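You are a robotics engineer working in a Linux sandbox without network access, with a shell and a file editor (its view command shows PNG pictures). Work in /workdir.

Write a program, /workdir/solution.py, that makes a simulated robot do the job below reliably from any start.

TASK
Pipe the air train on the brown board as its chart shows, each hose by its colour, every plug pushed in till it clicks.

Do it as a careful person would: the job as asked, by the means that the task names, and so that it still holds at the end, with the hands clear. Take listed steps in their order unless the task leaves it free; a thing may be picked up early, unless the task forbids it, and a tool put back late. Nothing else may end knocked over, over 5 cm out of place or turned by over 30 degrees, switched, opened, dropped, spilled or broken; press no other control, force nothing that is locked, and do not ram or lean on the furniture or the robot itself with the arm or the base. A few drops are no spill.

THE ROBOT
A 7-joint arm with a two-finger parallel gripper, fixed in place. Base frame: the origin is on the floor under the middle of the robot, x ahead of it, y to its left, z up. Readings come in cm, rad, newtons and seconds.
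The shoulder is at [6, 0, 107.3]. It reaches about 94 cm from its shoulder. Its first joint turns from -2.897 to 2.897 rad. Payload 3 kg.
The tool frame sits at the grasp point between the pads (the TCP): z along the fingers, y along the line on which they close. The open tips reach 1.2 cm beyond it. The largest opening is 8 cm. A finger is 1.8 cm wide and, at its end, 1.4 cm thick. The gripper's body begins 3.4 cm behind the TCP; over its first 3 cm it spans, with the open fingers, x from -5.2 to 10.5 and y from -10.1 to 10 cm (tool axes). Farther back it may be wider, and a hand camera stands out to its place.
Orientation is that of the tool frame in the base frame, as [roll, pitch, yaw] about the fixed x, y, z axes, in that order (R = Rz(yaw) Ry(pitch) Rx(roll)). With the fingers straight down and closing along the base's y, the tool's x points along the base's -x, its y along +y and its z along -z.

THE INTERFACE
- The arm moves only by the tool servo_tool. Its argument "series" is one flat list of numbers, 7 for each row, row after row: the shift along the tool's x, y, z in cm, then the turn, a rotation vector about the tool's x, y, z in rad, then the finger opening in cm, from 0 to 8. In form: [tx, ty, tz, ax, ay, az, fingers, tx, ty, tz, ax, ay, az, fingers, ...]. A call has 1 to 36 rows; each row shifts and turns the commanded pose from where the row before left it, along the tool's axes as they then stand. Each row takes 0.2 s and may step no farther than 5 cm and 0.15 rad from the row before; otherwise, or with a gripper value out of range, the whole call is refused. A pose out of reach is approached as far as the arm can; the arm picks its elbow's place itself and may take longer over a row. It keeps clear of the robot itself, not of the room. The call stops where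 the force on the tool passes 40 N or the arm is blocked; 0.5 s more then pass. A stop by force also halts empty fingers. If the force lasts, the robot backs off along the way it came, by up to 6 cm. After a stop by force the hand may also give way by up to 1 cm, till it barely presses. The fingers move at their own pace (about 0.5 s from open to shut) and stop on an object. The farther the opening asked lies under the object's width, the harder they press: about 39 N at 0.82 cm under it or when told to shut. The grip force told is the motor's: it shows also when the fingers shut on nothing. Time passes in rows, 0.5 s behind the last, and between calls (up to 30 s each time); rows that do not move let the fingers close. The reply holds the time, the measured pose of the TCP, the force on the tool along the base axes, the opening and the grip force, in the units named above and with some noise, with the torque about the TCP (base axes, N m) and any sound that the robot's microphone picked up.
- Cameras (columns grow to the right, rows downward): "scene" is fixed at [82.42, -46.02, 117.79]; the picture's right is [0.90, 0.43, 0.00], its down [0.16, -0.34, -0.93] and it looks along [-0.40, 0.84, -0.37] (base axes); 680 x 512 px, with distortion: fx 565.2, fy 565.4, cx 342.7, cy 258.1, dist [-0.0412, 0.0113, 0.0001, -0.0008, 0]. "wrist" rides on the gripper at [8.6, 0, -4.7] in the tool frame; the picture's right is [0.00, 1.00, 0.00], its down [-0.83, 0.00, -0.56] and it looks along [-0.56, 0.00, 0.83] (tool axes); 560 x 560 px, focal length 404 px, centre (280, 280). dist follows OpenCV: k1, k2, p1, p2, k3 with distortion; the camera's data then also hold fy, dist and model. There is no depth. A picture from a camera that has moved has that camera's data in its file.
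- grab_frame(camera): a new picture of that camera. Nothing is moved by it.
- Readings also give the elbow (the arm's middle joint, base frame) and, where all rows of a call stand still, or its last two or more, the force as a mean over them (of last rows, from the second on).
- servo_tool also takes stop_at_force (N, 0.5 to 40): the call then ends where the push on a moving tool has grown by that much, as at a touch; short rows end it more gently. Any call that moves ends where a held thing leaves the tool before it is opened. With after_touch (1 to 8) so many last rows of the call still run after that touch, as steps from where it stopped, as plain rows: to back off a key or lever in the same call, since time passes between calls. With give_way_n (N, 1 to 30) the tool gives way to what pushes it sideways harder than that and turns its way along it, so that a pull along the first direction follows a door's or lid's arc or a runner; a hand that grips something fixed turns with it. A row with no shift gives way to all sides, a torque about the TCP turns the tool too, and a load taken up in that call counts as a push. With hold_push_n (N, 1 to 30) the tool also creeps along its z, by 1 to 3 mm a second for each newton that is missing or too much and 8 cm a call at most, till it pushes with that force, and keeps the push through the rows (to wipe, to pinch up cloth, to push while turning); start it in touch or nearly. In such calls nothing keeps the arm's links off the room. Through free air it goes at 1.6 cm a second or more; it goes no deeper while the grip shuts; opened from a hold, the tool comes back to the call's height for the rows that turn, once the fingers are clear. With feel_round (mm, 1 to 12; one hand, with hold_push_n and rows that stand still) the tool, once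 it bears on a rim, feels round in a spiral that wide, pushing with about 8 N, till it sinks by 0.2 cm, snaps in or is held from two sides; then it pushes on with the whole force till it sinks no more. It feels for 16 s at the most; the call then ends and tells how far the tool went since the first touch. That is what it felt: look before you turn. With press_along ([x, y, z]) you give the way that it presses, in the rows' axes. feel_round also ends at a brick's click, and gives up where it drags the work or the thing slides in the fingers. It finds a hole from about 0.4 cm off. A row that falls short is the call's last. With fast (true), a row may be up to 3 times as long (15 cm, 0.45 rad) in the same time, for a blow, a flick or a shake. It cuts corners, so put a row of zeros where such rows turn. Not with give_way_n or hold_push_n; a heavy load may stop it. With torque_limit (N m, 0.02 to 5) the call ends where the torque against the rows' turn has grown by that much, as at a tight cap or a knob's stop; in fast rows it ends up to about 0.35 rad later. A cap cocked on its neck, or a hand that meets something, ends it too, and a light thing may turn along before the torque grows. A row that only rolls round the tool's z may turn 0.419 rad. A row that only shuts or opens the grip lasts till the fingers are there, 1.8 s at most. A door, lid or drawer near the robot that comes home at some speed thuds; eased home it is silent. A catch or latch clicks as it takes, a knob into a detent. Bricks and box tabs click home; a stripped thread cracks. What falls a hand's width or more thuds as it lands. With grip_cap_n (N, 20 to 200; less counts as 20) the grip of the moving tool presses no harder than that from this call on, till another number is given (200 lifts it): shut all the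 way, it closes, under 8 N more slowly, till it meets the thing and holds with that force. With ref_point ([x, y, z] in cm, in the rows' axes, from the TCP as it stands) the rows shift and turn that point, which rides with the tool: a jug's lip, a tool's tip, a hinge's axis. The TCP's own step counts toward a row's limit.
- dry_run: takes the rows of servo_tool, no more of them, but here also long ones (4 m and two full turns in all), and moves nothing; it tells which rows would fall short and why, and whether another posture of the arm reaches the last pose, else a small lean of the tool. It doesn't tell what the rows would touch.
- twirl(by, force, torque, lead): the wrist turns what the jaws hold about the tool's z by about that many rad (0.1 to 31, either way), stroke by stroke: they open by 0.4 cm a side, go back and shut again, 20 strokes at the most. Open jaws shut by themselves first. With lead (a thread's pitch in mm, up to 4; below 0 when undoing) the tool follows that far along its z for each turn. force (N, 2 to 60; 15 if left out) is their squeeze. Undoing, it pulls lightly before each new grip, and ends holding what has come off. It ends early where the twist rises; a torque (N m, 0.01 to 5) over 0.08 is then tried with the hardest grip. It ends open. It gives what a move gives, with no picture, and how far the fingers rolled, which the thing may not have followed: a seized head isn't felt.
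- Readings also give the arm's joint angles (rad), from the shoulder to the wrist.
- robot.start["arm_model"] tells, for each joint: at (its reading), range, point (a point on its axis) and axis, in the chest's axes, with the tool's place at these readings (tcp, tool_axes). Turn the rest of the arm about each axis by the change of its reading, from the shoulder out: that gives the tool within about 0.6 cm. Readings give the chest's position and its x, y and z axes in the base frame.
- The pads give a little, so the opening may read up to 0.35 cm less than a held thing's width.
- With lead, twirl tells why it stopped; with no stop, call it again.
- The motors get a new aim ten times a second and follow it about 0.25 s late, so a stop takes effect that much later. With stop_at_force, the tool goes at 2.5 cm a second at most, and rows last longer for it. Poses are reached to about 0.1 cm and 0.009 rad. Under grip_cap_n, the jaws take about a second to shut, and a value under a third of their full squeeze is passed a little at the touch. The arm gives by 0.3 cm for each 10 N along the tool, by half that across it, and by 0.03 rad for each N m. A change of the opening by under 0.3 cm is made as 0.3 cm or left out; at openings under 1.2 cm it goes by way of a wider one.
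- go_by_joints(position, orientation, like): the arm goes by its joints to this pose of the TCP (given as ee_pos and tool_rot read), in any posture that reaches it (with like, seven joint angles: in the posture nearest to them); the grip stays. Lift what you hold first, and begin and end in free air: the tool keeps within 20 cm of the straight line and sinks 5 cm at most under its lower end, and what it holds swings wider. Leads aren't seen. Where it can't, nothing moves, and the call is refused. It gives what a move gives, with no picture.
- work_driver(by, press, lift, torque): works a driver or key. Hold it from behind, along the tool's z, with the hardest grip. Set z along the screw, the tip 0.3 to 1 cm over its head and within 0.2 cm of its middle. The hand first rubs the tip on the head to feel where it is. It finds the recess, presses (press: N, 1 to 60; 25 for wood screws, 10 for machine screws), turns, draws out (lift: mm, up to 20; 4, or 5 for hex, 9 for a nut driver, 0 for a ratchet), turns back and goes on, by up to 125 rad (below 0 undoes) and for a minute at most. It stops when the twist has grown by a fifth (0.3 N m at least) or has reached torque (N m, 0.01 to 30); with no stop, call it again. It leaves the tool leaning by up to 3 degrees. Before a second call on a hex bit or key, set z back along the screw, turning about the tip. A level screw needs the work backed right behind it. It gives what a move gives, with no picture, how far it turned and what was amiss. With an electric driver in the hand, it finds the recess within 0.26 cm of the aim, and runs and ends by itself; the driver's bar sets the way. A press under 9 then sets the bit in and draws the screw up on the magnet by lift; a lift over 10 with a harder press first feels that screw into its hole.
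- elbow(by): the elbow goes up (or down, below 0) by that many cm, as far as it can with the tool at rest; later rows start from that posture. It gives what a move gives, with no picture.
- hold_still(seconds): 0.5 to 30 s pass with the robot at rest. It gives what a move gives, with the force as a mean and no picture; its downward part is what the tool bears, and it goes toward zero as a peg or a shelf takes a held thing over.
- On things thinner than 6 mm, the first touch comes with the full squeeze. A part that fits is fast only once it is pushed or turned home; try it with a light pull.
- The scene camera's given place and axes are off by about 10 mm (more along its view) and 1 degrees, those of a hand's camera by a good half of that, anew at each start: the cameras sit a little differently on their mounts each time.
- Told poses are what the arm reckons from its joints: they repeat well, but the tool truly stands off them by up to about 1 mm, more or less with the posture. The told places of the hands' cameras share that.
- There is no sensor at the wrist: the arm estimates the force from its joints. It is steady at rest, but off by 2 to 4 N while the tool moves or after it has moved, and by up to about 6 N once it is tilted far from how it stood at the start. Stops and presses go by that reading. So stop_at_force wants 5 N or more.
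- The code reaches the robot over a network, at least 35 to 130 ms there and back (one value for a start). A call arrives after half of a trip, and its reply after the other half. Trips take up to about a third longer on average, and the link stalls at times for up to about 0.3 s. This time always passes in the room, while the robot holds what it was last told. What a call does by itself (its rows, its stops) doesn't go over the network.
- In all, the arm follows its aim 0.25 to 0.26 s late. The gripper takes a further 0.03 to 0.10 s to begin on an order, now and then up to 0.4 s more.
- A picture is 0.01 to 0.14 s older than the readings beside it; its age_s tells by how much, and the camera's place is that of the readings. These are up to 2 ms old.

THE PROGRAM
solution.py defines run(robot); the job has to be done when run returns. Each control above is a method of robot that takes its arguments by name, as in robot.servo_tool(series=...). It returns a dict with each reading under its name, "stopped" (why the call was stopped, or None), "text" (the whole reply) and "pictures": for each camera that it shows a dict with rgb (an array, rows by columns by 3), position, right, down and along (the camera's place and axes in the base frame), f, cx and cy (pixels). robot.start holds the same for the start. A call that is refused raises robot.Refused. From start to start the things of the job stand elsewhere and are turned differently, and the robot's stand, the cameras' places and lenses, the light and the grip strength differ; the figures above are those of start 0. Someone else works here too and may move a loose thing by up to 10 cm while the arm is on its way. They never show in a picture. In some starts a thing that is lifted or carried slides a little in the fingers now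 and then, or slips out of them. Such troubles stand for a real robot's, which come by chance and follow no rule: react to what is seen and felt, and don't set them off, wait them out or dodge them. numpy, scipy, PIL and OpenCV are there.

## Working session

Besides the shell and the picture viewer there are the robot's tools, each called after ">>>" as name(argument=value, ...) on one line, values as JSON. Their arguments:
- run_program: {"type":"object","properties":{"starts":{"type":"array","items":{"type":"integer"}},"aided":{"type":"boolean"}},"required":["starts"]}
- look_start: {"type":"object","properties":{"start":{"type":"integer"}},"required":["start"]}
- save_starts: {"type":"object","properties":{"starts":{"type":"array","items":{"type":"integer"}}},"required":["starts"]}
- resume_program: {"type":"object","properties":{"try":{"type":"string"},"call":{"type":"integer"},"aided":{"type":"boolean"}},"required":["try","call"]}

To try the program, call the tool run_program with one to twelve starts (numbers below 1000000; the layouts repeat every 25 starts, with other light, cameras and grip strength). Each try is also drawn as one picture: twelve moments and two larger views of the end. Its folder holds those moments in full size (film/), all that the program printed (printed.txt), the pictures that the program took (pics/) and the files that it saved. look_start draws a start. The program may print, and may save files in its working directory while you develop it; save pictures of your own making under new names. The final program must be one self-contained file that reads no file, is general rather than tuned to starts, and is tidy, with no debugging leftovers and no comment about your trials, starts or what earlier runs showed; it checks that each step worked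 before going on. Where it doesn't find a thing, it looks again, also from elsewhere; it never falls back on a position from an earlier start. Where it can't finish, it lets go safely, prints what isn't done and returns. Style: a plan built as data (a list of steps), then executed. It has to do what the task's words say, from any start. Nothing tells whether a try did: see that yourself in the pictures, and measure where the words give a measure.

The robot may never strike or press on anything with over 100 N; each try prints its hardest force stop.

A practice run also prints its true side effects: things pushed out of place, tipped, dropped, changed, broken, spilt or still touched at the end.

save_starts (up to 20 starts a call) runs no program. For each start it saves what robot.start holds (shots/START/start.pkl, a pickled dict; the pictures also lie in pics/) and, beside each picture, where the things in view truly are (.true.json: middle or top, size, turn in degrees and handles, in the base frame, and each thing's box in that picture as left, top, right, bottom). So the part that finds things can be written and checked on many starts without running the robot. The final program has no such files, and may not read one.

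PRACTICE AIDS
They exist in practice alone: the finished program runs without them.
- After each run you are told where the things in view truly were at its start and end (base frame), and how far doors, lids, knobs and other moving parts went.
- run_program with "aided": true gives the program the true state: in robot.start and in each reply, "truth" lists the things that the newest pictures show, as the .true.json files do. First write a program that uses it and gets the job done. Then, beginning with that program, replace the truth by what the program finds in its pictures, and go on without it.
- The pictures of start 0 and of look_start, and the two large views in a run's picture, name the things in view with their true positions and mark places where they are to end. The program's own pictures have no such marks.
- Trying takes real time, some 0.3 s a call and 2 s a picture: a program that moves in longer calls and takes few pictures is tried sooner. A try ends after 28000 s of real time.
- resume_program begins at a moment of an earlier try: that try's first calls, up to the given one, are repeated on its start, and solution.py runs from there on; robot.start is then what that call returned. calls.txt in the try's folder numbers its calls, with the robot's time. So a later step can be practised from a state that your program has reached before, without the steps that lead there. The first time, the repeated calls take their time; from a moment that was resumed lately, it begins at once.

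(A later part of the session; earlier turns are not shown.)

```bash
cd /workdir; cat dev/src/j_work.py dev/wrap.py; cat dev/show.sh dev/resume.py dev/rp.py
```

```text
# ---------------------------------------------------------------- handling

# Tilts of a plug that sticks in its socket, in degrees: about the jaws' line and across it.
ROCKING = [(3, 0), (-3, 0), (0, 2.5), (0, -2.5), (6, 0), (-6, 0), (9, 0), (-9, 0)]


class Job(Planner):
    """Takes the plugs and seats them. Its way_back holds the poses by which a held hose can be put down."""

    def __init__(self, robot):
        super().__init__(robot)
        self.picks, self.way_back = {}, ()

    def reach_for(self, grasp, onward):
        """Brings the open hand before a grasp, in the posture from which it best goes on through those poses."""
        arm = self.arm
        lasts = arm.postures(onward[-1])[:4]
        if not lasts:
            raise NoWay("the arm can't reach where the hose is to go")
        arm.grip(grasp.opening)
        postures = sorted(arm.entries(grasp.before, grasp.pose)[:8],
                          key=lambda q: arm.paths(q, [grasp.before, *onward], lasts)[0][1])
        for posture in postures:
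            with suppress(NoWay):
                return arm.travel(grasp.before, postures=[posture])
        raise NoWay("the arm can't get to the hose")

    def close_on(self, grasp, least, most):
        """Moves in and shuts the fingers. A grasp that fails is not chosen again."""
        arm = self.arm
        self.missed.append(grasp)
        arm.line([Pose(grasp.pose.p - 1.5 * grasp.approach, grasp.pose.R)], stop_at_force=12)
        arm.line([grasp.pose], step=0.3, stop_at_force=12)
        if np.linalg.norm(arm.pose.p - grasp.pose.p) > 0.45:
            raise Trouble("the open hand stopped short of its grasp")
        arm.grip(0.0)
        if not least < arm.width < most:
            raise Trouble(f"the fingers closed to {arm.width:.2f} cm")
        self.missed = []

    def let_go(self, opening, way):
        """Opens the fingers and draws the hand back."""
        self.arm.grip(opening)
        self.way_back = ()
        self.arm.line([Pose(self.arm.pose.p - 6 * way, self.arm.pose.R)], step=1.0)

    def move_hose(self, colour, tried):
        """Brings a hose whose plugs can't be grasped slantwise to a better place."""
        arm = self.arm
        handle, grasp, way = self.choose_move(colour, tried)
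        tried.append(handle.point)
        self.reach_for(grasp, way[:-1])
        if misfit([arm.view()], colour, handle.point[None])[0] > 0.6:
            raise Trouble(f"the {colour} hose is no longer where it was")
        self.close_on(grasp, 0.25, 2 * handle.radius + 0.4)
        self.way_back = (way[0], grasp.pose)
        arm.travel(way[-2], [way[:-2]], hose=colour)
        arm.line([raised(way[-1], 0.1)], step=0.5, stop_at_force=10)
        self.ends[colour] = [end.moved(compose(way[-1], inverse(grasp.pose))) for end in self.ends[colour]]
        self.let_go(grasp.opening, unit(way[-1].R[:, 2] - UP * (way[-1].p[2] < 3)))

    def carry_ways(self, grasp, plug, goal):
        """Lists of key poses that take a grasped plug upright and toward the goal, ever farther from the units."""
        hangs = plug.axis[2] < -0.7
        first = Pose(grasp.pose.p + (1.7 * UP if hangs else -4 * grasp.way), grasp.pose.R)
        facing = grasp.way if hangs else -plug.axis
        R = upright(plug.moved(inverse(grasp.pose)), np.arctan2(-facing[0], facing[1]), UP).R
        s, d, z = first.p
        before_board = np.clip(s, BOARD[0] - 12, BOARD[1] + 12)
        for front, higher in [(-8.5, 0), (-11.5, 0), (-14.5, 0), (-14.5, 6), (-18, 0), (-18, 10)][1 - hangs:]:
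            height = max(goal.p[2], z) + higher
            place = np.array([s, np.clip(d, min(front, -14.5), front) if s == before_board or d < front else d, height])
            yield [first, *[Pose(np.r_[place[:2], z], first.R)] * int(hangs), Pose(place, R),
                   *[Pose(np.array([before_board, front, height]), R)] * int(s != before_board),
                   Pose(np.array([goal.p[0], min(goal.p[1], front), height]), goal.R)]

    def in_hand(self, colour, view, expected):
        """The held plug in the tool's axes. Along the line of sight, only a large change is believed."""
        to_tool, expected = inverse(view.tool), Plug(expected.tip * [1, 0, 1], unit(expected.axis * [1, 0, 1]))

        def prior(plug):
            plug = plug.moved(to_tool)
            return [plug.at(2.6)[1] / 0.4, *(plug.axis - expected.axis) / [0.03, 0.06, 0.03]]

        guess = expected.moved(view.tool)
        tips = guess.tip + np.outer(np.linspace(-1.5, 2.0, 36), guess.axis)
        slid = Plug(tips[likeness([view], colour, tips, np.tile(guess.axis, (36, 1))).argmax()], guess.axis)
        plug, _ = max((fit_plug([view], colour, x, prior) for x in (guess, slid)), key=lambda fit: fit[1])
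        held, ray = plug.moved(to_tool), unit(plug.tip - view.camera.p) @ view.tool.R
        if likeness([view], colour, *plug) < 0.55 or not 2.85 < held.tip @ held.axis < 4.5:
            raise Trouble(f"the {colour} plug doesn't sit right in the fingers")
        deeper = (held.tip - expected.tip) @ ray
        if abs(deeper) < 0.7:
            held = Plug(held.tip - deeper * ray, unit([expected.axis[0], held.axis[1] / 2, expected.axis[2]]))
        return held

    def unplug(self, colour):
        """Takes the hose's one seated plug out again and lays the hose on the table, to begin anew."""
        arm, pick = self.arm, next(self.picks[socket] for socket in CHART[colour] if socket in self.seated)
        if pick.hang is not None:
            self.awkward.append(hanging_place(pick.socket, pick.yaw, pick.hang))
        grasp = plug_grasp(seat(pick.socket), heading(pick.yaw), SLANT, 2.2)
        down = plug_grasp(self.resting_places(colour, 0 if pick.hang is None else pick.hang[0])[0], -UP).pose
        lifted = [raised(grasp.pose, height) for height in (0.5, 1, 1.5, 12)]
        way = (Pose(lifted[-1].p - [0, 13, 0], grasp.pose.R), raised(down, 14), raised(down, 3))
        self.reach_for(grasp, [lifted[-1], *way])
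        self.close_on(grasp, 1.2, 1.7)
        self.note_out(colour, pick.socket)
        arm.line(lifted, step=1.0)
        self.way_back = (*way, down)
        self.put_back()
        self.ends[colour] = [End(None, down.p[None])]

    def prepare(self, colour):
        """Finds a plug of the hose to take, and moves the hose if need be. Returns the pick and the views."""
        tried = []
        while True:
            views = self.locate(colour)
            if pick := self.choose_pick(colour, 4.6 + 2.5 * len(tried)):
                return pick, views
            if len(tried) == 4:
                raise Trouble(f"no plug of the {colour} hose can be grasped")
            if self.seated & set(CHART[colour]):
                self.unplug(colour)
            else:
                self.move_hose(colour, tried)

    def take(self, colour, pick, views):
        """Takes the plug and holds it upright before its socket. Returns how it is held."""
        arm, grasp = self.arm, pick.grasp
        if not pick.socket:
            raise Trouble(f"the arm can't reach a socket of the {colour} hose")
        plug = skewed(pick.plug, grasp.way, pick.skew)
        held = plug.moved(inverse(grasp.pose))
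        goal = upright(held, pick.yaw, SOCKETS[pick.socket] + WAITING)
        self.reach_for(grasp, next(self.carry_ways(grasp, plug, goal)) + [goal])
        view = arm.view()
        if likeness([view], colour, *pick.plug) < 0.55:
            raise Trouble(f"the {colour} plug is no longer where it was")
        plug = skewed(fit_plug(views + [view], colour, pick.plug)[0], grasp.way, pick.skew)
        grasp = plug_grasp(plug, grasp.way, np.arcsin(held.axis[2]), grasp.opening)
        self.close_on(grasp, 1.2, 1.7)
        held = self.in_hand(colour, arm.view(), plug.moved(inverse(arm.pose)))
        ways = list(self.carry_ways(grasp, plug, goal))
        self.way_back = (*ways[0][-2::-1], raised(grasp.pose, 0.3))
        arm.line(ways[0][:1], step=1.0)
        arm.travel(goal, [way[1:] for way in ways], load=[held.tip], hose=colour)
        return self.in_hand(colour, arm.view(), held)

    def push_home(self, colour, held, socket, yaw):
        """Brings the pin over the hole, finds it, and pushes till the plug clicks."""
        arm, face = self.arm, SOCKETS[socket]

        def depth():
            return face[2] - held.moved(arm.pose).tip[2]

        def press(rows, force, **options):
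            arm.servo(rows, hold_push_n=force, press_along=(-UP @ arm.pose.R).tolist(), **options)
            if arm.width < 1.1:
                raise Trouble(f"the {colour} plug left the fingers")
            return "snap" in arm.sounds

        if not arm.line([upright(held, yaw, face + shift) for shift in ([0, -4, 1.5], [0, 0, 1.2])], step=1.0):
            raise Trouble(f"the way to {socket} was blocked ({arm.reading['stopped']})")
        held = self.in_hand(colour, arm.view(), held)
        for _ in range(2):
            arm.line([upright(held, yaw, face + 0.3 * UP)], step=0.5)
        arm.line([upright(held, yaw, face - 0.7 * UP)], step=0.12, stop_at_force=8)
        clicked, arm.sounds = False, ""
        for wide in (4, 9):
            if depth() < 0.25:
                clicked = press([np.zeros(6)] * 4, 12, feel_round=wide)
                arm.line([upright(held, yaw, held.moved(arm.pose).tip)])
        if depth() < 0.25:
            raise Trouble(f"the pin doesn't find the hole of {socket}")
        clicked, tilt = clicked or press([np.zeros(6)] * 6, 24), np.zeros(3)
        for pitch, roll in ROCKING:
            if clicked:
                break
            rock = np.radians(pitch * np.array([0, 1, 0]) + roll * np.cross(held.axis, [0, 1, 0])) - tilt
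            count, tilt = int(np.ceil(np.linalg.norm(rock) / 0.012)), tilt + rock
            clicked = press([np.r_[0, 0, 0, rock / count]] * count + [np.zeros(6)] * 2, 28, ref_point=held.at(0.6).tolist())
        if not clicked:
            raise Trouble(f"the {colour} plug doesn't click in {socket}")

    def plug_in(self, colour):
        """Takes one plug of the hose and seats it."""
        pick, views = self.prepare(colour)
        self.push_home(colour, self.take(colour, pick, views), pick.socket, pick.yaw)
        self.note_in(colour, pick.socket, None if pick.hang is None else hanging_place(pick.socket, pick.yaw, pick.hang))
        self.picks[pick.socket] = pick
        self.let_go(2.1, heading(pick.yaw) - 0.4 * UP)
        print(f"{colour} plug clicked into {pick.socket}")

    def pipe(self, colour):
        for _ in range(4):
            if self.free_sockets(colour):
                self.plug_in(colour)
        if self.free_sockets(colour):
            raise Trouble("its second plug stays out of the hand's reach")

    def inspect(self, colour):
        """Looks at the hose's plugs, and seats any that has come out."""
        self.pipe(colour)
        middle = np.mean([SOCKETS[socket] for socket in CHART[colour]], axis=0)
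        self.confirm(colour, self.look_round(middle + 2 * UP, FROM_FRONT, 30))

    def put_back(self):
        """Puts down what the hand holds, if anything, and clears the hand."""
        arm = self.arm
        if self.way_back and arm.width > 0.25:
            with suppress(Trouble):
                if 9 < arm.pose.p[2] < 19 and gap(arm.pose.p * [1, 1, 0], BOARD) < 0.1:
                    arm.line([Pose(arm.pose.p + shift, arm.pose.R) for shift in ([0, 0, 2.5], [0, -9, 3])], step=0.7)
                arm.travel(self.way_back[-2], [self.way_back[:-2]], hose="any")
            arrived = np.linalg.norm(arm.pose.p - self.way_back[-2].p) < 2
            down = self.way_back[-1] if arrived else Pose(np.r_[arm.pose.p[:2], 3], arm.pose.R)
            arm.line([down], step=0.7, stop_at_force=10)
        if arm.opening < 8:
            self.let_go(min(8.0, max(arm.opening, arm.width + 1.2)), arm.pose.R[:, 2])

    def park(self):
        self.arm.grip(8.0)
        self.arm.travel(Pose(np.array([18, -22, 34.0]), frame(-UP, -heading(0))))


# ---------------------------------------------------------------- the plan

Step = namedtuple("Step", "name action arguments tries")


def execute(job, plan):
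    """Runs the steps in order, each till it works or its tries are used up. Returns those that never worked."""
    failed = []
    for step in plan:
        for _ in range(step.tries):
            try:
                step.action(job, *step.arguments)
                break
            except Exception as trouble:
                print(f"{step.name}: {trouble}")
                job.put_back()
        else:
            failed.append(step)
    return failed


def run(robot):
    job = Job(robot)
    survey = [Step("find the board", Job.find_board, (), 2),
              Step("measure the board", Job.measure_board, (), 2),
              Step("find the hoses", Job.find_hoses, (), 2)]
    if not any(execute(job, [step]) for step in survey):
        order = job.order()
        execute(job, [*(Step(f"pipe the {colour} hose", Job.pipe, (colour,), 5) for colour in order),
                      *(Step(f"check the {colour} hose", Job.inspect, (colour,), 3) for colour in order),
                      Step("draw the hand clear", Job.park, (), 2)])
    missing = [f"{colour} in {socket}" for colour in CHART for socket in job.free_sockets(colour)]
    print("not done: " + ", ".join(missing) if missing else "all nine plugs are in")


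# ======== development wrapper (not part of the final program)
import pickle as _pk, time as _tm, traceback as _tb, builtins as _bi
np.set_printoptions(precision=2, suppress=True, linewidth=200)
_LOG = {'views': [], 'events': [], 'joints': []}
_OUT = open('dbg.txt', 'w')
_S = {}
def dbg(*a):
    _bi.print('[%4.0f #%d v%d]' % (_S['arm'].reading['clock'] if 'arm' in _S else 0, _S.get('n', 0), len(_LOG['views'])), *a, file=_OUT); _OUT.flush()
def print(*a):
    import sys
    if sys.exc_info()[0] and not issubclass(sys.exc_info()[0], Trouble): dbg(_tb.format_exc()[-900:]); _S.setdefault('said', []).append('BUG')
    dbg('>>', *a); _S.setdefault('said', []).append(' '.join(map(str, a)))
class _Spy:
    def __init__(s, r): s._r = r; s.start = r.start; s.Refused = r.Refused
    def __getattr__(s, name):
        f = getattr(s._r, name)
        def g(**kw):
            q0 = _S.get('q')
            try: rep = f(**kw)
            except s.Refused as e:
                _LOG['joints'].append((q0, kw, None)); dbg('   refused', np.array(q0 or 0), np.array(kw.get('like', 0))); raise
            _S['n'] = _S.get('n', 0) + 1; _S['q'] = rep.get('joint angles', q0)
            if name == 'go_by_joints':
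                _LOG['joints'].append((q0, kw, _S['q']))
                if np.abs(np.array(_S['q']) - kw['like']).max() > 0.3: dbg('   other posture', np.array(kw['like']), np.array(_S['q']))
            if rep.get('truth'): _S['truth'] = rep['truth']
            h = [l for l in rep['text'].split('\n') if l.startswith('heard')]
            st = rep.get('stopped') or ''
            if (h and h != ['heard: snap']) or (st and 'sank and bears' not in st and not ('as much as was asked' in st and _S.get('ins'))): dbg('   !', name, h, st[:110], rep.get('force'), 'w', rep.get('opening'))
            return rep
        return g
def _wrap(cls, name, after, before=None):
    f = getattr(cls, name)
    def g(self, *a, **k):
        if before: before(self, a)
        t = _tm.process_time(); r = f(self, *a, **k); after(self, r, a, _tm.process_time() - t); return r
    setattr(cls, name, g)
def _tr(colour):
    o = _S['arm'].origin
    return [(o.R.T @ (np.array(t['centre']) - o.p)).round(1).tolist() for t in _S.get('truth', []) if t['name'] == colour + ' hose plug']
def _state(job): return dict(seated=set(job.seated), ends={c: [(e.plug and tuple(e.plug), e.line) for e in es] for c, es in job.ends.items()}, hanging=dict(job.hanging), arches=dict(job.arm.arches), under=set(job.under), awkward=list(job.awkward), picks={c: (p.socket, p.yaw, p.hang) for c, p in job.picks.items()}, origin=tuple(job.arm.origin), mount=tuple(job.arm.mount), offsets=[tuple(x) for x in job.arm.camera_offsets[-5:]], n=_S.get('n'), v=len(_LOG['views']), q=job.arm.joints, opening=job.arm.opening, reading={k: job.arm.reading[k] for k in ('ee_pos', 'tool_rot', 'joint angles', 'opening')})
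def _v(s, v, a, t):
    _S['arm'] = s; v.index = len(_LOG['views']); _LOG['views'].append(dict(camera=tuple(v.camera), tool=tuple(v.tool), opening=v.opening, origin=tuple(s.origin), truth=_S.get('truth'), f=v.focal))
_wrap(Arm, 'view', _v)
_wrap(Job, 'measure_board', lambda s, r, a, t: dbg('board', s.arm.origin.p, 'shoulder', s.arm.kinematics.shoulder, 'mount', s.arm.mount.p))
def _e(e): return (e.plug and (e.plug.at(2.4).round(1).tolist(), e.plug.axis.round(2).tolist()), len(e.line), e.plug and abs(e.plug.axis[2]) < 0.5 and e.hang[::2].round(1).tolist())
def _sg(s, r, a, t): _LOG['events'].append(('sight', a[0], [v.index for v in a[1]], a[2], _state(s)))
_wrap(Job, 'sight', _sg)
def _lo(s, r, a, t):
    _LOG['events'].append(('located', a[0], [v.index for v in r], _state(s)))
    es = s.ends[a[0]]; tr = _tr(a[0])
    err = [round(float(min([np.linalg.norm(e.plug.at(2.4) - x) for x in tr], default=-1)), 1) for e in es if e.plug]
    dbg('located', a[0], [v.index for v in r], *map(_e, es), 'err', err, *(['truth', tr] if len(err) < len(s.free_sockets(a[0])) or max(err) > 0.35 else []))
_wrap(Job, 'locate', _lo, lambda s, a: _LOG['events'].append(('locate', a[0], _state(s))))
_wrap(Job, 'find_hoses', lambda s, r, a, t: dbg('survey', {c: [(bool(e.plug), len(e.line)) for e in es] for c, es in s.ends.items()}, s.under))
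def _pk_(s, r, a, t):
    if r: dbg(' pick', r.plug.at(2.4), 'way', r.grasp.way, 'skew', r.skew, 'slant %.0f' % np.degrees(np.arcsin(skewed(r.plug, r.grasp.way, r.skew).axis @ r.grasp.pose.R[:, 2])), r.grasp.opening, 'room %.1f' % r.grasp.room(s.obstacles()), 'hose %.2f' % min(r.grasp.hose_room(e.line[:12]) for e in s.ends[a[0]]), r.socket, '%.0f' % np.degrees(r.yaw), r.hang if r.hang is not None else '', '%.0fs' % t)
_wrap(Job, 'choose_pick', _pk_)
_wrap(Job, 'unplug', lambda s, r, a, t: dbg(' laid down', s.arm.pose.p), lambda s, a: dbg(' UNPLUG'))
_wrap(Job, 'choose_move', lambda s, r, a, t: dbg(' MOVE arc', r[0].arc, r[0].point, 'z', r[1].pose.R[:, 2], 'by', r[2][-1].p - r[1].pose.p, 'turn %.0f' % np.degrees(Rot.from_matrix(r[2][-1].R @ r[1].pose.R.T).as_rotvec()[2]), 'top %.0f' % max(x.p[2] for x in r[2]), '%.0fs' % t))
def _ih(s, r, a, t):
    _LOG['events'].append(('held', a[0], a[1].index, tuple(a[2]), tuple(r)))
    d = r.tip - a[2].tip
    if np.linalg.norm(d) > 0.2: dbg('   held', r.tip, 'change', d, 'th %.1f' % np.degrees(np.arctan2(r.axis[2], r.axis[0])), 'w', s.arm.width)
_wrap(Job, 'in_hand', _ih)
def _tk(s, r, a, t): _S['ins'] = (r, a[1].socket, a[1].yaw); _S['tips'] = []
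_wrap(Job, 'take', _tk)
def _sv(s, r, a, t):
    if _S.get('ins') and s.opening == 0:
        held = Plug(*[e for e in _LOG['events'] if e[0] == 'held'][-1][4]); p = held.moved(s.pose); x = p.tip - SOCKETS[_S['ins'][1]]
        if x[2] < 0.15: _S['tips'].append(x)
    elif s.opening and _S.get('ins'):
        r = _S['ins']; T = _S['tips']; _S['ins'] = None
        dbg('  into', r[1], 'depths', np.array([-x[2] for x in T]), 'off', T and np.array([T[-1] @ heading(r[2] - np.pi / 2), T[-1] @ heading(r[2])]))
_wrap(Arm, 'servo', _sv)
def _st(s, r, a, t):
    if r is not True and r is not np.True_ and (r is not None or len(s.seated) == 9): dbg('   stands?', a[0], a[1], r, [v.index for v in a[2]])
_wrap(Job, 'stands', _st)
_run = run
def run(robot):
    _LOG['start'] = {k: v for k, v in robot.start.items() if k not in ('pictures', 'truth')}
    try: _run(_Spy(robot))
    except Exception: dbg(_tb.format_exc()); _S.setdefault('said', []).append('CRASH ' + _tb.format_exc()[-300:])
    _pk.dump(_LOG, open('log.pkl', 'wb'))
    _bi.print(' | '.join(x for x in _S.get('said', []) if 'clicked into' not in x)[-300:])
#!/bin/sh
# compact dbg view: dev/show.sh RUN [from [to]]
grep -v "clicked into" /workdir/runs/$1/dbg.txt | sed -E 's/ +/ /g; s/\[ /[/g; s/ \]/]/g; s/, /,/g; s/stopped in row [0-9]+: //; s/the force on the tool changed by as much as was asked.*ro /touch /' | cut -c1-${W:-190} | sed -n "${2:-1},${3:-\$}p"
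# usage: python dev/resume.py RUN V0 [experiment.py]  -> solution.py that resumes at the 'locate' whose first view is V0
import sys,pickle,base64,glob
run,v0=sys.argv[1],int(sys.argv[2])
log=pickle.load(open('/workdir/runs/%s/log.pkl'%run,'rb'))
ev=[e for e in log['events'] if e[0]=='locate' and e[2]['v']==v0][0]
st=ev[2]
src=''.join(open(f).read() for f in sorted(glob.glob('/workdir/dev/src/[a-z]_*.py')))
stub='''
import pickle as _p, base64 as _b
_ST=_p.loads(_b.b64decode(%r))
def resumed(robot):
    st=_ST; j=Job(robot); j.arm.work_in(Pose(*st['origin'])); j.seated=set(st['seated']); j.hanging.update(st['hanging']); j.awkward=st.get('awkward',[]); j.picks={c:Pick(None,0,None,*p) for c,p in st.get('picks',{}).items()}; j.arm.arches=dict(st['arches']); j.under=st['under']
    j.ends={c:[End(p and Plug(*p),l) for p,l in es] for c,es in st['ends'].items()}
    j.arm.mount=Pose(*st['mount']); j.arm.opening=st['opening']; j.arm.camera_offsets=[Pose(*x) for x in st['offsets']]; _S['arm']=j.arm
    return j
def run(robot):
    job=resumed(robot); order=job.order()
    execute(job,[*(Step(f"pipe the {c} hose",Job.pipe,(c,),5) for c in order),*(Step(f"check the {c} hose",Job.inspect,(c,),3) for c in order),Step("park",Job.park,(),2)])
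    print('left',[s for c in CHART for s in job.free_sockets(c)])
'''%base64.b64encode(pickle.dumps(st))
exp=open(sys.argv[3]).read() if len(sys.argv)>3 else ''
open('/workdir/solution.py','w').write(src+stub+exp+open('/workdir/dev/wrap.py').read())
print('resume try',run,'call',st['n'],'colour',ev[1])
# replay helper: R=Run('runs/016_start0'); R.view(k); job,seen=R.job(event_index)
exec(open('/workdir/dev/ld2.py').read())
import os
class FakeRobot:
    class Refused(Exception): pass
    def __init__(s,start): s.start=start
class Run:
    def __init__(s,d):
        if not d.startswith('/'): d='/workdir/runs/'+d.replace('runs/','')
        s.d=d; s.log=pickle.load(open(d+'/log.pkl','rb')); s.files=sorted([f for f in glob.glob(d+'/pics/*_wrist.png') if not os.path.basename(f).startswith('000')],key=lambda f:int(os.path.basename(f).split('_')[0]))
        s.start=s.log.get('start') or pickle.load(open('/workdir/shots/%d/start.pkl'%(int(d.split('start')[1])%25),'rb'))
    def view(s,k):
        x=s.log['views'][k]; v=View(dict(rgb=cv2.imread(s.files[k])[...,::-1].copy(),f=x['f'],cx=280.,cy=280.),Pose(*x['camera']),Pose(*x['tool']),x['opening']); v.index=k; v.truth=x['truth']; v.origin=Pose(*x['origin']); return v
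    def sights(s): return [e for e in s.log['events'] if e[0]=='sight']
    def mk(s,st):
        j=Job(FakeRobot(s.start)); j.arm.work_in(Pose(*st['origin'])); j.seated=set(st['seated']); j.hanging.update(st['hanging']); j.awkward=st.get('awkward',[]); j.picks={p[0]:Pick(None,0,None,*p) for c,p in st.get('picks',{}).items()}; j.arm.arches=dict(st['arches']); j.under=st['under']
        j.ends={c:[End(p and Plug(*p),l) for p,l in es] for c,es in st['ends'].items()}
        j.arm.mount=Pose(*st['mount']); j.arm.reading=dict(s.start,**st['reading']); j.arm.opening=st['opening']
        return j
    def located(s,v0):
        "job as after the locate whose first view is v0"
        e=[e for e in s.log['events'] if e[0]=='located' and e[2] and e[2][0]==v0][0]
        return s.mk(e[3]),e[1],[s.view(k) for k in e[2]]
    def sighted(s,v0):
        e=[e for e in s.sights() if e[2] and e[2][0]==v0][0]
        return s.mk(e[4]),e[1],[s.view(k) for k in e[2]],e[3]
    def mont(s,ks,out='/workdir/tmp/m.png',cols=4,scale=0.6): mont([s.files[k] for k in ks],out,cols,scale)

class SimRobot:
    "kinematic stand-in: joints follow orders"
    class Refused(Exception): pass
    def __init__(s,start,q,verbose=True):
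        s.start=start; s.k=Kinematics(start,SAME); s.q=np.array(q,float); s.w=8.; s.verbose=verbose; s.moves=[]
        p,R,_,_=s.k.forward(s.q); s.pose=Pose(p[0],R[0])
    def ik(s,pose):
        for _ in range(15):
            e,J=s.k._miss(s.q[None],pose.p,pose.R); w=np.array([1,1,1,30,30,30.]); e,J=e[0,:6]*w,J[0,:6]*w[:,None]
            s.q=np.clip(s.q-np.linalg.solve(J.T@J+np.eye(7),J.T@e),s.k.low,s.k.high)
        s.pose=pose
    def reply(s): return {'ee_pos':s.pose.p,'tool_rot':Rot.from_matrix(s.pose.R).as_euler('xyz'),'joint angles':s.q.copy(),'opening':s.w,'stopped':None,'text':''}
    def go_by_joints(s,position,orientation,like):
        s.moves.append((s.q.copy(),np.array(like)))
        s.q=np.array(like); s.ik(Pose(np.array(position),Rot.from_euler('xyz',orientation).as_matrix()))
        if s.verbose: print('   go',s.q.round(2),np.round(position,1))
        return s.reply()
    def servo_tool(s,series,**k):
        for r in np.reshape(series,(-1,7)): s.ik(compose(s.pose,Pose(r[:3],turn(r[3:6])))); s.w=max(r[6],1.38)
        return s.reply()
    def hold_still(s,seconds): return s.reply()
def simulate(j,start,verbose=True):
    j.arm.robot=SimRobot(start,j.arm.joints,verbose); j.arm.reading=j.arm.robot.reply(); return j.arm.robot
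```

```bash
cd /workdir; for s in 7 9 13; do echo "=== $s"; W=200 dev/show.sh 024_start$s | grep -v refused | grep -v '^ '; done
```

```text
=== 7
[32 #29 v9] board [38.73 47.05 74.11] shoulder [10.09 -56.41 33.18] mount [0.22 -0.75 -0.07]
[60 #53 v17] survey {'red': [(True,38),(True,38)],'yellow': [(True,38),(True,38)],'green': [(True,38),(True,24)],'blue': [(True,28),(True,38)],'black': [(True,38)]} {('green','blue')}
[93 #64 v20] located red [17,18,19] (([3.0,-14.0,0.7],[0.88,-0.48,0.03]),38,[1.0,-4.9]) (([6.0,-10.1,0.7],[0.88,-0.48,0.01]),38,[-8.3,-9.2]) err [0.2,0.2]
[93 #64 v20] MOVE arc 19 [-14.1 -7.09 0.32] z [0.21 0.36 -0.91] by [-17.88 -8.3 -0.] turn 18 top 6 6s
[140 #88 v24] located red [21,22,23] (([-13.8,-16.7,0.9],[0.99,-0.15,-0.03]),38,[2.0,-4.2]) (([-12.2,-12.0,0.9],[0.98,-0.12,-0.15]),38,[-7.9,-8.8]) err [0.2,0.2]
[140 #88 v24] pick [-12.17 -12. 0.94] way [-0.15 0.02 -0.99] skew 0 slant 45 3.4 room 1.2 hose 0.84 FOAM IN 50 [-7.92 0. -8.75] 0s
[190 #119 v28] into FOAM IN depths [0.17 0.83 0.82 1.04 1.21 1.65] off [-0.02 -0.03]
[210 #136 v31] located red [28,29,30] (([20.0,-4.6,3.5],[0.03,0.15,-0.99]),14,np.False_) err [0.1]
[210 #136 v31] pick [20.01 -4.58 3.54] way [-0. 0.99 0.15] skew 16 slant 54 3.4 room 0.7 hose 0.51 FLOW OUT 0 1s
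[229 #147 v33] held [1.44 0.18 3.38] change [0.09 0.23 0.09] th 53.9 w 1.39
[248 #162 v35] into FLOW OUT depths [0.44 1.57] off [-0.05 -0.06]
[263 #175 v38] located yellow [35,36,37] (([14.3,-12.5,0.7],[-1.0,0.06,-0.01]),38,[5.8,-6.6]) (([13.2,-17.2,0.6],[-1.0,0.05,-0.01]),38,[-6.4,-5.8]) err [0.1,0.1]
[263 #175 v38] pick [13.25 -17.25 0.64] way [0.01 -0. -1.] skew 0 slant 45 3.4 room 0.9 hose 0.55 FOAM OUT 50 [-6.4 0. -5.79] 0s
[305 #203 v42] into FOAM OUT depths [0.33 1.4] off [-0.04 -0.08]
[322 #217 v45] located yellow [42,43,44] (([25.2,-3.7,5.9],[0.17,0.2,-0.96]),15,np.False_) err [0.1]
[322 #217 v45] pick [25.19 -3.67 5.9] way [-0.14 0.97 0.18] skew 0 slant 45 3.4 room 0.5 hose 0.44 TRAP IN 10 0s
[357 #243 v49] into TRAP IN depths [0.45 1.35] off [-0. -0.01]
[374 #257 v52] located blue [49,50,51] (([49.7,-3.5,0.8],[-0.28,-0.96,-0.06]),38,[-6.2,-5.4]) (([45.7,-1.4,0.8],[-0.26,-0.96,-0.08]),38,[5.8,-6.6]) err [0.2,0.2]
[374 #257 v52] MOVE arc 2 [50.87 0.72 0.32] z [-0.04 0.42 -0.91] by [-1.38 -11.96 0.] turn 0 top 6 5s
[416 #284 v56] located blue [53,54,55] (([50.8,-15.6,0.9],[0.16,-0.98,0.13]),38,[2.8,-4.0]) (([43.7,-13.0,0.7],[-0.65,-0.76,0.02]),38,[-1.6,-4.0]) err [0.2,0.1]
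[416 #284 v56] pick [50.82 -15.63 0.91] way [-0.18 -0.16 -0.97] skew 24 slant 40 3.4 room 0.5 hose 1.24 FLOW IN -10 [2.81 0. -4.] 2s
[431 #293 v58] held [1.48 -0.11 3.87] change [-0.27 -0.03 0.88] th 50.1 w 1.37
[450 #308 v60] held [0.99 -0.1 4.38] change [-0.48 0. 0.52] th 61.4 w 1.37
[485 #320 v60] >> pipe the blue hose: the blue plug doesn't click in FLOW IN
[503 #329 v60] into FLOW IN depths [0.28 0.5 1.18 2.26 2.27 2.45 2.54 2.19 2.6 2.09 0.34 8.63] off [52.17 -9.42]
[518 #341 v63] located blue [60,61,62] (([50.1,-15.2,1.0],[-0.31,-0.92,0.22]),38,[-0.0,-4.0]) err [0.2] truth [[50.1,-15.3,0.9],[43.4,-9.1,0.6]]
[518 #341 v63] MOVE arc -2 [50.2 -14.9 0.96] z [-0.07 -0.21 -0.98] by [-2.21 2.03 -0.] turn -12 top 5 1s
[553 #366 v67] located blue [64,65,66] (([47.8,-13.0,1.0],[-0.51,-0.83,0.21]),38,[-1.9,-4.0]) err [0.2] truth [[47.7,-13.1,0.9],[44.3,-9.3,0.7]]
[553 #366 v67] pick [47.78 -13.01 1.03] way [-0.2 -0.13 -0.97] skew 0 slant 35 3.4 room 0.9 hose 0.10 DRYER OUT 30 [-1.91 0. -4.] 1s
[593 #394 v71] into DRYER OUT depths [0.39 1.44] off [-0.02 -0.03]
[608 #407 v74] located blue [71,72,73] (([9.5,-1.5,13.1],[-0.6,0.12,-0.79]),38,np.False_) err [0.1]
[608 #407 v74] pick [9.52 -1.52 13.06] way [0.57 0.76 -0.32] skew 0 slant 40 3.4 room 0.7 hose 0.58 FLOW IN 0 2s
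[648 #434 v78] into FLOW IN depths [0.37 1.41] off [-0.02 0.04]
[682 #461 v84] located green [81,82,83] (([28.8,-4.7,3.0],[0.68,-0.21,-0.71]),38,np.False_) (([9.0,-8.1,2.1],[-0.31,-0.42,-0.85]),38,np.False_) err [0.2,0.2]
[682 #461 v84] pick [9. -8.07 2.13] way [-0.14 0.91 -0.4] skew 0 slant 45 3.4 room 1.3 hose 0.38 METER IN 0 [8.5 0. -4.] 0s
[685 #463 v84] other posture [-0.03 0.01 0.61 2.51 -0.59 0.67 -0.11] [0.68 0.01 -0.09 2.51 -0.58 0.67 -0.12]
[719 #488 v88] into METER IN depths [0.44 1.44] off [0.06 0.06]
[733 #500 v91] located green [88,89,90] (([43.9,0.5,2.4],[-0.18,-0.01,-0.98]),19,np.False_) err [0.1]
[733 #500 v91] pick [43.89 0.47 2.4] way [-0.63 0.77 0.11] skew -24 slant 59 3.4 room 0.9 hose 0.61 TRAP OUT 0 4s
[754 #512 v93] held [0.47 0.26 4.1] change [-0.58 0.2 0.58] th 59.6 w 1.42
[780 #530 v95] into TRAP OUT depths [0.16 0.9 0.9 1.58] off [-0.12 0.51]
[810 #554 v101] located black [98,99,100] (([-27.2,-13.2,0.7],[0.05,-1.0,0.02]),38,[8.5,-6.3]) err [0.2]
[810 #554 v101] pick [-27.19 -13.21 0.73] way [0. -0.02 -1.] skew 0 slant 45 3.4 room 0.9 hose 0.39 DRYER IN 0 0s
[852 #582 v105] into DRYER IN depths [0.22 0.89 0.87 1.43] off [0.05 -0.06]
[926 #638 v120] >> all nine plugs are in
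=== 9
[32 #29 v9] board [38.78 46.98 74.03] shoulder [10. -56.39 33.29] mount [-0.45 0.11 1.26]
[60 #54 v17] survey {'red': [(True,38),(True,38)],'yellow': [(True,38),(True,38)],'green': [(True,38),(True,38)],'blue': [(True,38),(True,38)],'black': [(True,38)]} set()
[91 #65 v20] located red [17,18,19] (([9.7,-17.6,0.7],[0.99,0.13,-0.01]),38,[5.8,-6.4]) (([9.8,-12.8,0.7],[0.99,0.13,-0.01]),38,[-6.2,-5.4]) err [0.1,0.1]
[91 #65 v20] pick [9.84 -12.75 0.72] way [-0.03 0.1 -0.99] skew 0 slant 45 3.4 room 0.6 hose 0.82 FOAM IN 50 [-6.18 0. -5.4] 0s
[130 #93 v24] into FOAM IN depths [0.47 1.4] off [-0.03 0.08]
[149 #108 v27] located red [24,25,26] (([21.8,-4.3,6.6],[0.14,0.2,-0.97]),14,np.False_) err [0.1]
[149 #108 v27] pick [21.77 -4.27 6.62] way [-0.23 0.96 0.16] skew 0 slant 40 3.4 room 0.7 hose 0.84 FLOW OUT -10 1s
[194 #138 v31] into FLOW OUT depths [0.47 1.39] off [0.02 -0.01]
[210 #151 v34] located yellow [31,32,33] (([16.7,-17.7,0.8],[-1.0,0.08,-0.03]),38,[-6.5,-5.8]) (([17.9,-13.0,0.8],[-1.0,0.09,-0.03]),38,[5.6,-6.4]) err [0.1,0.1]
[210 #151 v34] pick [16.73 -17.67 0.78] way [0.03 -0. -1.] skew 0 slant 45 3.4 room 1.0 hose 0.77 FOAM OUT 50 [-6.51 0. -5.84] 0s
[251 #179 v38] into FOAM OUT depths [0.45 1.39] off [-0.04 0.08]
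[268 #193 v41] located yellow [38,39,40] (([25.3,-3.8,5.9],[0.17,0.2,-0.97]),15,np.False_) err [0.1]
[268 #193 v41] pick [25.32 -3.75 5.89] way [-0.14 0.97 0.18] skew 0 slant 45 3.4 room 0.6 hose 0.33 TRAP IN 10 0s
[302 #219 v45] into TRAP IN depths [0.38 1.37] off [-0. 0.04]
[318 #232 v48] located green [45,46,47] (([58.3,-10.1,0.7],[-0.24,-0.97,-0.0]),38,[-6.1,-5.9]) (([53.9,-8.1,0.7],[-0.23,-0.97,0.01]),38,[5.7,-6.6]) err [0.2,0.2]
[318 #232 v48] pick [58.32 -10.05 0.75] way [0.1 -0.02 -0.99] skew 0 slant 35 3.4 room 0.9 hose 2.00 METER IN 50 [-6.06 0. -5.94] 0s
[360 #262 v52] into METER IN depths [0.13 0.79 0.79 1.32] off [-0.02 0.06]
[379 #278 v55] located green [52,53,54] (([31.6,-3.7,4.3],[0.16,0.2,-0.97]),14,np.False_) err [0.1]
[379 #278 v55] pick [31.6 -3.67 4.25] way [0.17 0.96 0.23] skew 16 slant 54 3.4 room 0.4 hose 0.27 TRAP OUT 0 2s
[413 #303 v59] into TRAP OUT depths [0.43 1.38] off [0. -0.02]
[427 #315 v62] located blue [59,60,61] (([48.7,-16.0,0.8],[-0.26,-0.97,-0.0]),38,[-6.3,-5.7]) (([44.3,-14.0,0.8],[-0.26,-0.97,-0.0]),38,[5.7,-6.5]) err [0.1,0.2]
[427 #315 v62] pick [48.71 -15.97 0.79] way [0. 0. -1.] skew 0 slant 45 3.4 room 1.0 hose 0.64 DRYER OUT 50 [-6.29 0. -5.73] 1s
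[515 #356 v66] ! servo_tool [] the force on the tool passed its limit at 42 N (the readings are from after the stop); the [-2.6,5.5,2.6] w 1.39
[521 #356 v66] >> pipe the blue hose: the blue plug doesn't click in DRYER OUT
[535 #364 v66] into DRYER OUT depths [0.16 0.21 0.22 0.4 0.34 0.49 0.6 0.73 0.65 0.69 0.7 0.83 0.93 1. 10.05] off [8.87 -39.12]
[548 #375 v69] located blue [66,67,68] (([48.7,-15.8,0.8],[-0.28,-0.96,-0.01]),38,[-7.6,-6.9]) (([40.2,-11.0,0.7],[-0.59,-0.81,0.03]),38,[8.5,-6.8]) err [0.1,0.0]
[548 #375 v69] pick [48.71 -15.84 0.75] way [0. 0.01 -1.] skew 0 slant 45 3.4 room 0.9 hose 0.62 DRYER OUT 50 [-7.59 0. -6.86] 1s
[588 #405 v73] into DRYER OUT depths [0.15 0.71 0.71 1.37] off [-0.01 -0.08]
[615 #424 v76] located blue [73,74,75] (([7.9,-3.9,6.1],[0.17,0.19,-0.97]),13,np.False_) err [0.1]
[615 #424 v76] pick [7.89 -3.91 6.06] way [0.17 0.96 0.22] skew 0 slant 45 3.4 room 0.7 hose 0.19 FLOW IN 0 1s
[653 #453 v80] into FLOW IN depths [0.4 1.4] off [0. -0.]
[675 #469 v83] located black [80,81,82] (([-26.2,-11.9,0.8],[0.06,-1.0,0.02]),38,[8.5,-6.6]) err [0.1]
[675 #469 v83] pick [-26.19 -11.9 0.76] way [0. -0.02 -1.] skew 0 slant 45 3.4 room 0.9 hose 0.43 DRYER IN 0 0s
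[700 #487 v86] held [1.99 -0.08 3.14] change [0.2 -0.02 0.17] th 44.8 w 1.39
[711 #495 v87] into DRYER IN depths [0.32 1.55] off [0.04 -0.03]
[781 #550 v102] >> all nine plugs are in
=== 13
[34 #29 v9] board [65.53 15.87 74.07] shoulder [15.82 -59.53 33.23] mount [-0.16 -0.41 0.2]
[61 #53 v17] survey {'red': [(True,38),(True,38)],'yellow': [(True,38),(True,38)],'green': [(True,38),(True,38)],'blue': [(True,38),(True,38)],'black': [(True,38)]} {('green','blue')}
[93 #64 v20] located red [17,18,19] (([12.4,-8.2,0.6],[1.0,0.03,0.01]),38,[-6.5,-6.1]) (([11.8,-13.0,0.7],[1.0,0.05,-0.01]),38,[5.8,-6.8]) err [0.1,0.2]
[93 #64 v20] pick [11.82 -13.01 0.67] way [-0.01 0.1 -0.99] skew 0 slant 45 2.4 room 0.6 hose 0.79 FLOW OUT -50 [5.83 0. -6.77] 1s
[143 #95 v24] into FLOW OUT depths [0.47 1.45] off [-0.06 0.05]
[168 #112 v27] located red [24,25,26] (([7.5,-3.8,3.8],[-0.12,0.2,-0.97]),14,np.False_) err [0.1]
[168 #112 v27] pick [7.47 -3.77 3.79] way [0.02 0.98 0.2] skew -16 slant 54 3.4 room 0.4 hose 0.28 FOAM IN 0 2s
[192 #126 v29] held [1.4 0.17 3.33] change [0.1 0.19 0.09] th 53.6 w 1.41
[211 #141 v31] into FOAM IN depths [0.46 1.43] off [-0.04 0.05]
[227 #154 v34] located yellow [31,32,33] (([19.5,-13.0,0.7],[-1.0,-0.0,-0.02]),38,[5.7,-6.3]) (([18.7,-17.9,0.8],[-1.0,-0.0,-0.03]),38,[-6.4,-5.8]) err [0.2,0.2]
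[227 #154 v34] pick [18.73 -17.86 0.76] way [0.03 0. -1.] skew 0 slant 45 3.4 room 0.9 hose 0.82 FOAM OUT 50 [-6.36 0. -5.83] 1s
[279 #187 v38] into FOAM OUT depths [0.38 1.2 1.42] off [0.1 -0.13]
[295 #201 v41] located yellow [38,39,40] (([24.7,-3.5,6.7],[0.19,0.18,-0.97]),38,np.False_) err [0.1]
[295 #201 v41] pick [24.67 -3.49 6.7] way [-0.14 0.98 0.15] skew 8 slant 45 3.4 room 0.2 hose 0.41 TRAP IN 10 1s
[309 #210 v43] held [1.95 0.16 3.14] change [0.12 0.19 0.11] th 45.1 w 1.39
[390 #236 v45] >> pipe the yellow hose: the yellow plug doesn't click in TRAP IN
[399 #243 v45] ! servo_tool ['heard: thud'] touch [-1.9,1.1,3.1] w 1.43
[401 #244 v45] into TRAP IN depths [-0.09 0.17 0.16 0.35 0.31 0.64 0.85 0.88 1.06 1.14 1.41 1.67 2.16 1.76 -0.1 3.74] off [6.48 -4.76]
[415 #256 v48] located yellow [45,46,47] (([24.9,-4.2,5.3],[0.21,0.07,-0.98]),38,np.False_) err [0.2]
[415 #256 v48] pick [24.87 -4.23 5.34] way [-0.22 0.98 0.03] skew 0 slant 40 3.4 room 0.6 hose 0.74 TRAP IN 10 1s
[448 #281 v52] into TRAP IN depths [0.44 1.42] off [-0.01 -0.04]
[466 #295 v55] located blue [52,53,54] (([50.8,-1.1,0.9],[-0.12,-0.99,-0.06]),38,[-7.0,-6.3]) (([44.4,1.1,0.7],[-0.21,-0.98,-0.01]),38,[7.1,-7.5]) err [0.2,0.2]
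[466 #295 v55] MOVE arc 3 [51.49 4.09 0.32] z [0.06 0.42 -0.91] by [-0.47 -13.99 -0.] turn 0 top 6 2s
[508 #323 v59] located blue [56,57,58] (([50.8,-15.1,0.8],[-0.12,-0.99,-0.02]),38,[-8.2,-7.4]) (([40.2,-10.4,0.7],[-0.57,-0.82,0.01]),38,[8.5,-6.9]) err [0.2,0.2]
[508 #323 v59] pick [50.81 -15.09 0.82] way [-0.1 0.03 -0.99] skew 0 slant 45 3.4 room 0.9 hose 0.81 DRYER OUT 50 [-8.18 0. -7.41] 0s
[555 #354 v63] into DRYER OUT depths [0.31 0.96 1.44] off [0.05 -0.14]
[574 #368 v66] located blue [63,64,65] (([7.4,-3.5,6.5],[0.18,0.18,-0.97]),12,np.False_) err [0.2]
[574 #368 v66] pick [7.45 -3.55 6.54] way [-0.03 0.98 0.18] skew 0 slant 45 3.4 room 0.6 hose 0.43 FLOW IN 0 0s
[617 #400 v70] into FLOW IN depths [0.18 0.86 0.85 1.39] off [0.01 -0.01]
[638 #415 v73] located green [70,71,72] (([44.3,-23.2,-0.0],[-0.11,-0.99,-0.11]),38,[5.6,-6.8]) err [0.1] truth [[48.1,-24.7,-0.5],[44.3,-23.2,-0.1]]
[638 #415 v73] MOVE arc 2 [44.77 -18.98 0.32] z [0. 0. -1.] by [15.73 6.24 0.] turn 78 top 5 2s
[674 #440 v77] located green [74,75,76] (([49.5,-24.1,0.1],[0.1,-0.99,-0.06]),38,[8.5,-8.0]) (([64.0,-14.8,0.8],[0.82,-0.56,0.11]),38,[-8.5,-6.4]) err [0.1,0.2]
[674 #440 v77] pick [63.98 -14.81 0.82] way [0.09 -0.06 -0.99] skew 0 slant 40 3.4 room 0.9 hose 0.06 METER IN 50 [-8.5 0. -6.43] 1s
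[714 #467 v81] into METER IN depths [0.41 1.04 1.43] off [0.03 -0.13]
[732 #480 v84] located green [81,82,83] (([33.2,-4.3,5.1],[0.16,0.15,-0.98]),12,np.False_) err [0.1]
[732 #480 v84] pick [33.19 -4.35 5.06] way [-0.23 0.97 0.11] skew 0 slant 40 3.4 room 0.2 hose 0.40 TRAP OUT 0 1s
[776 #510 v88] into TRAP OUT depths [0.45 1.35 1.53] off [0.04 -0.07]
[792 #523 v91] located black [88,89,90] (([-27.4,-11.3,0.7],[-0.04,-1.0,0.02]),38,[8.5,-6.8]) err [0.1]
[792 #523 v91] pick [-27.44 -11.33 0.72] way [-0.11 -0.02 -0.99] skew 0 slant 45 3.4 room 0.8 hose 0.65 DRYER IN 0 0s
[831 #551 v95] into DRYER IN depths [0.49 1.43] off [0.03 0.08]
[898 #604 v110] >> all nine plugs are in
```

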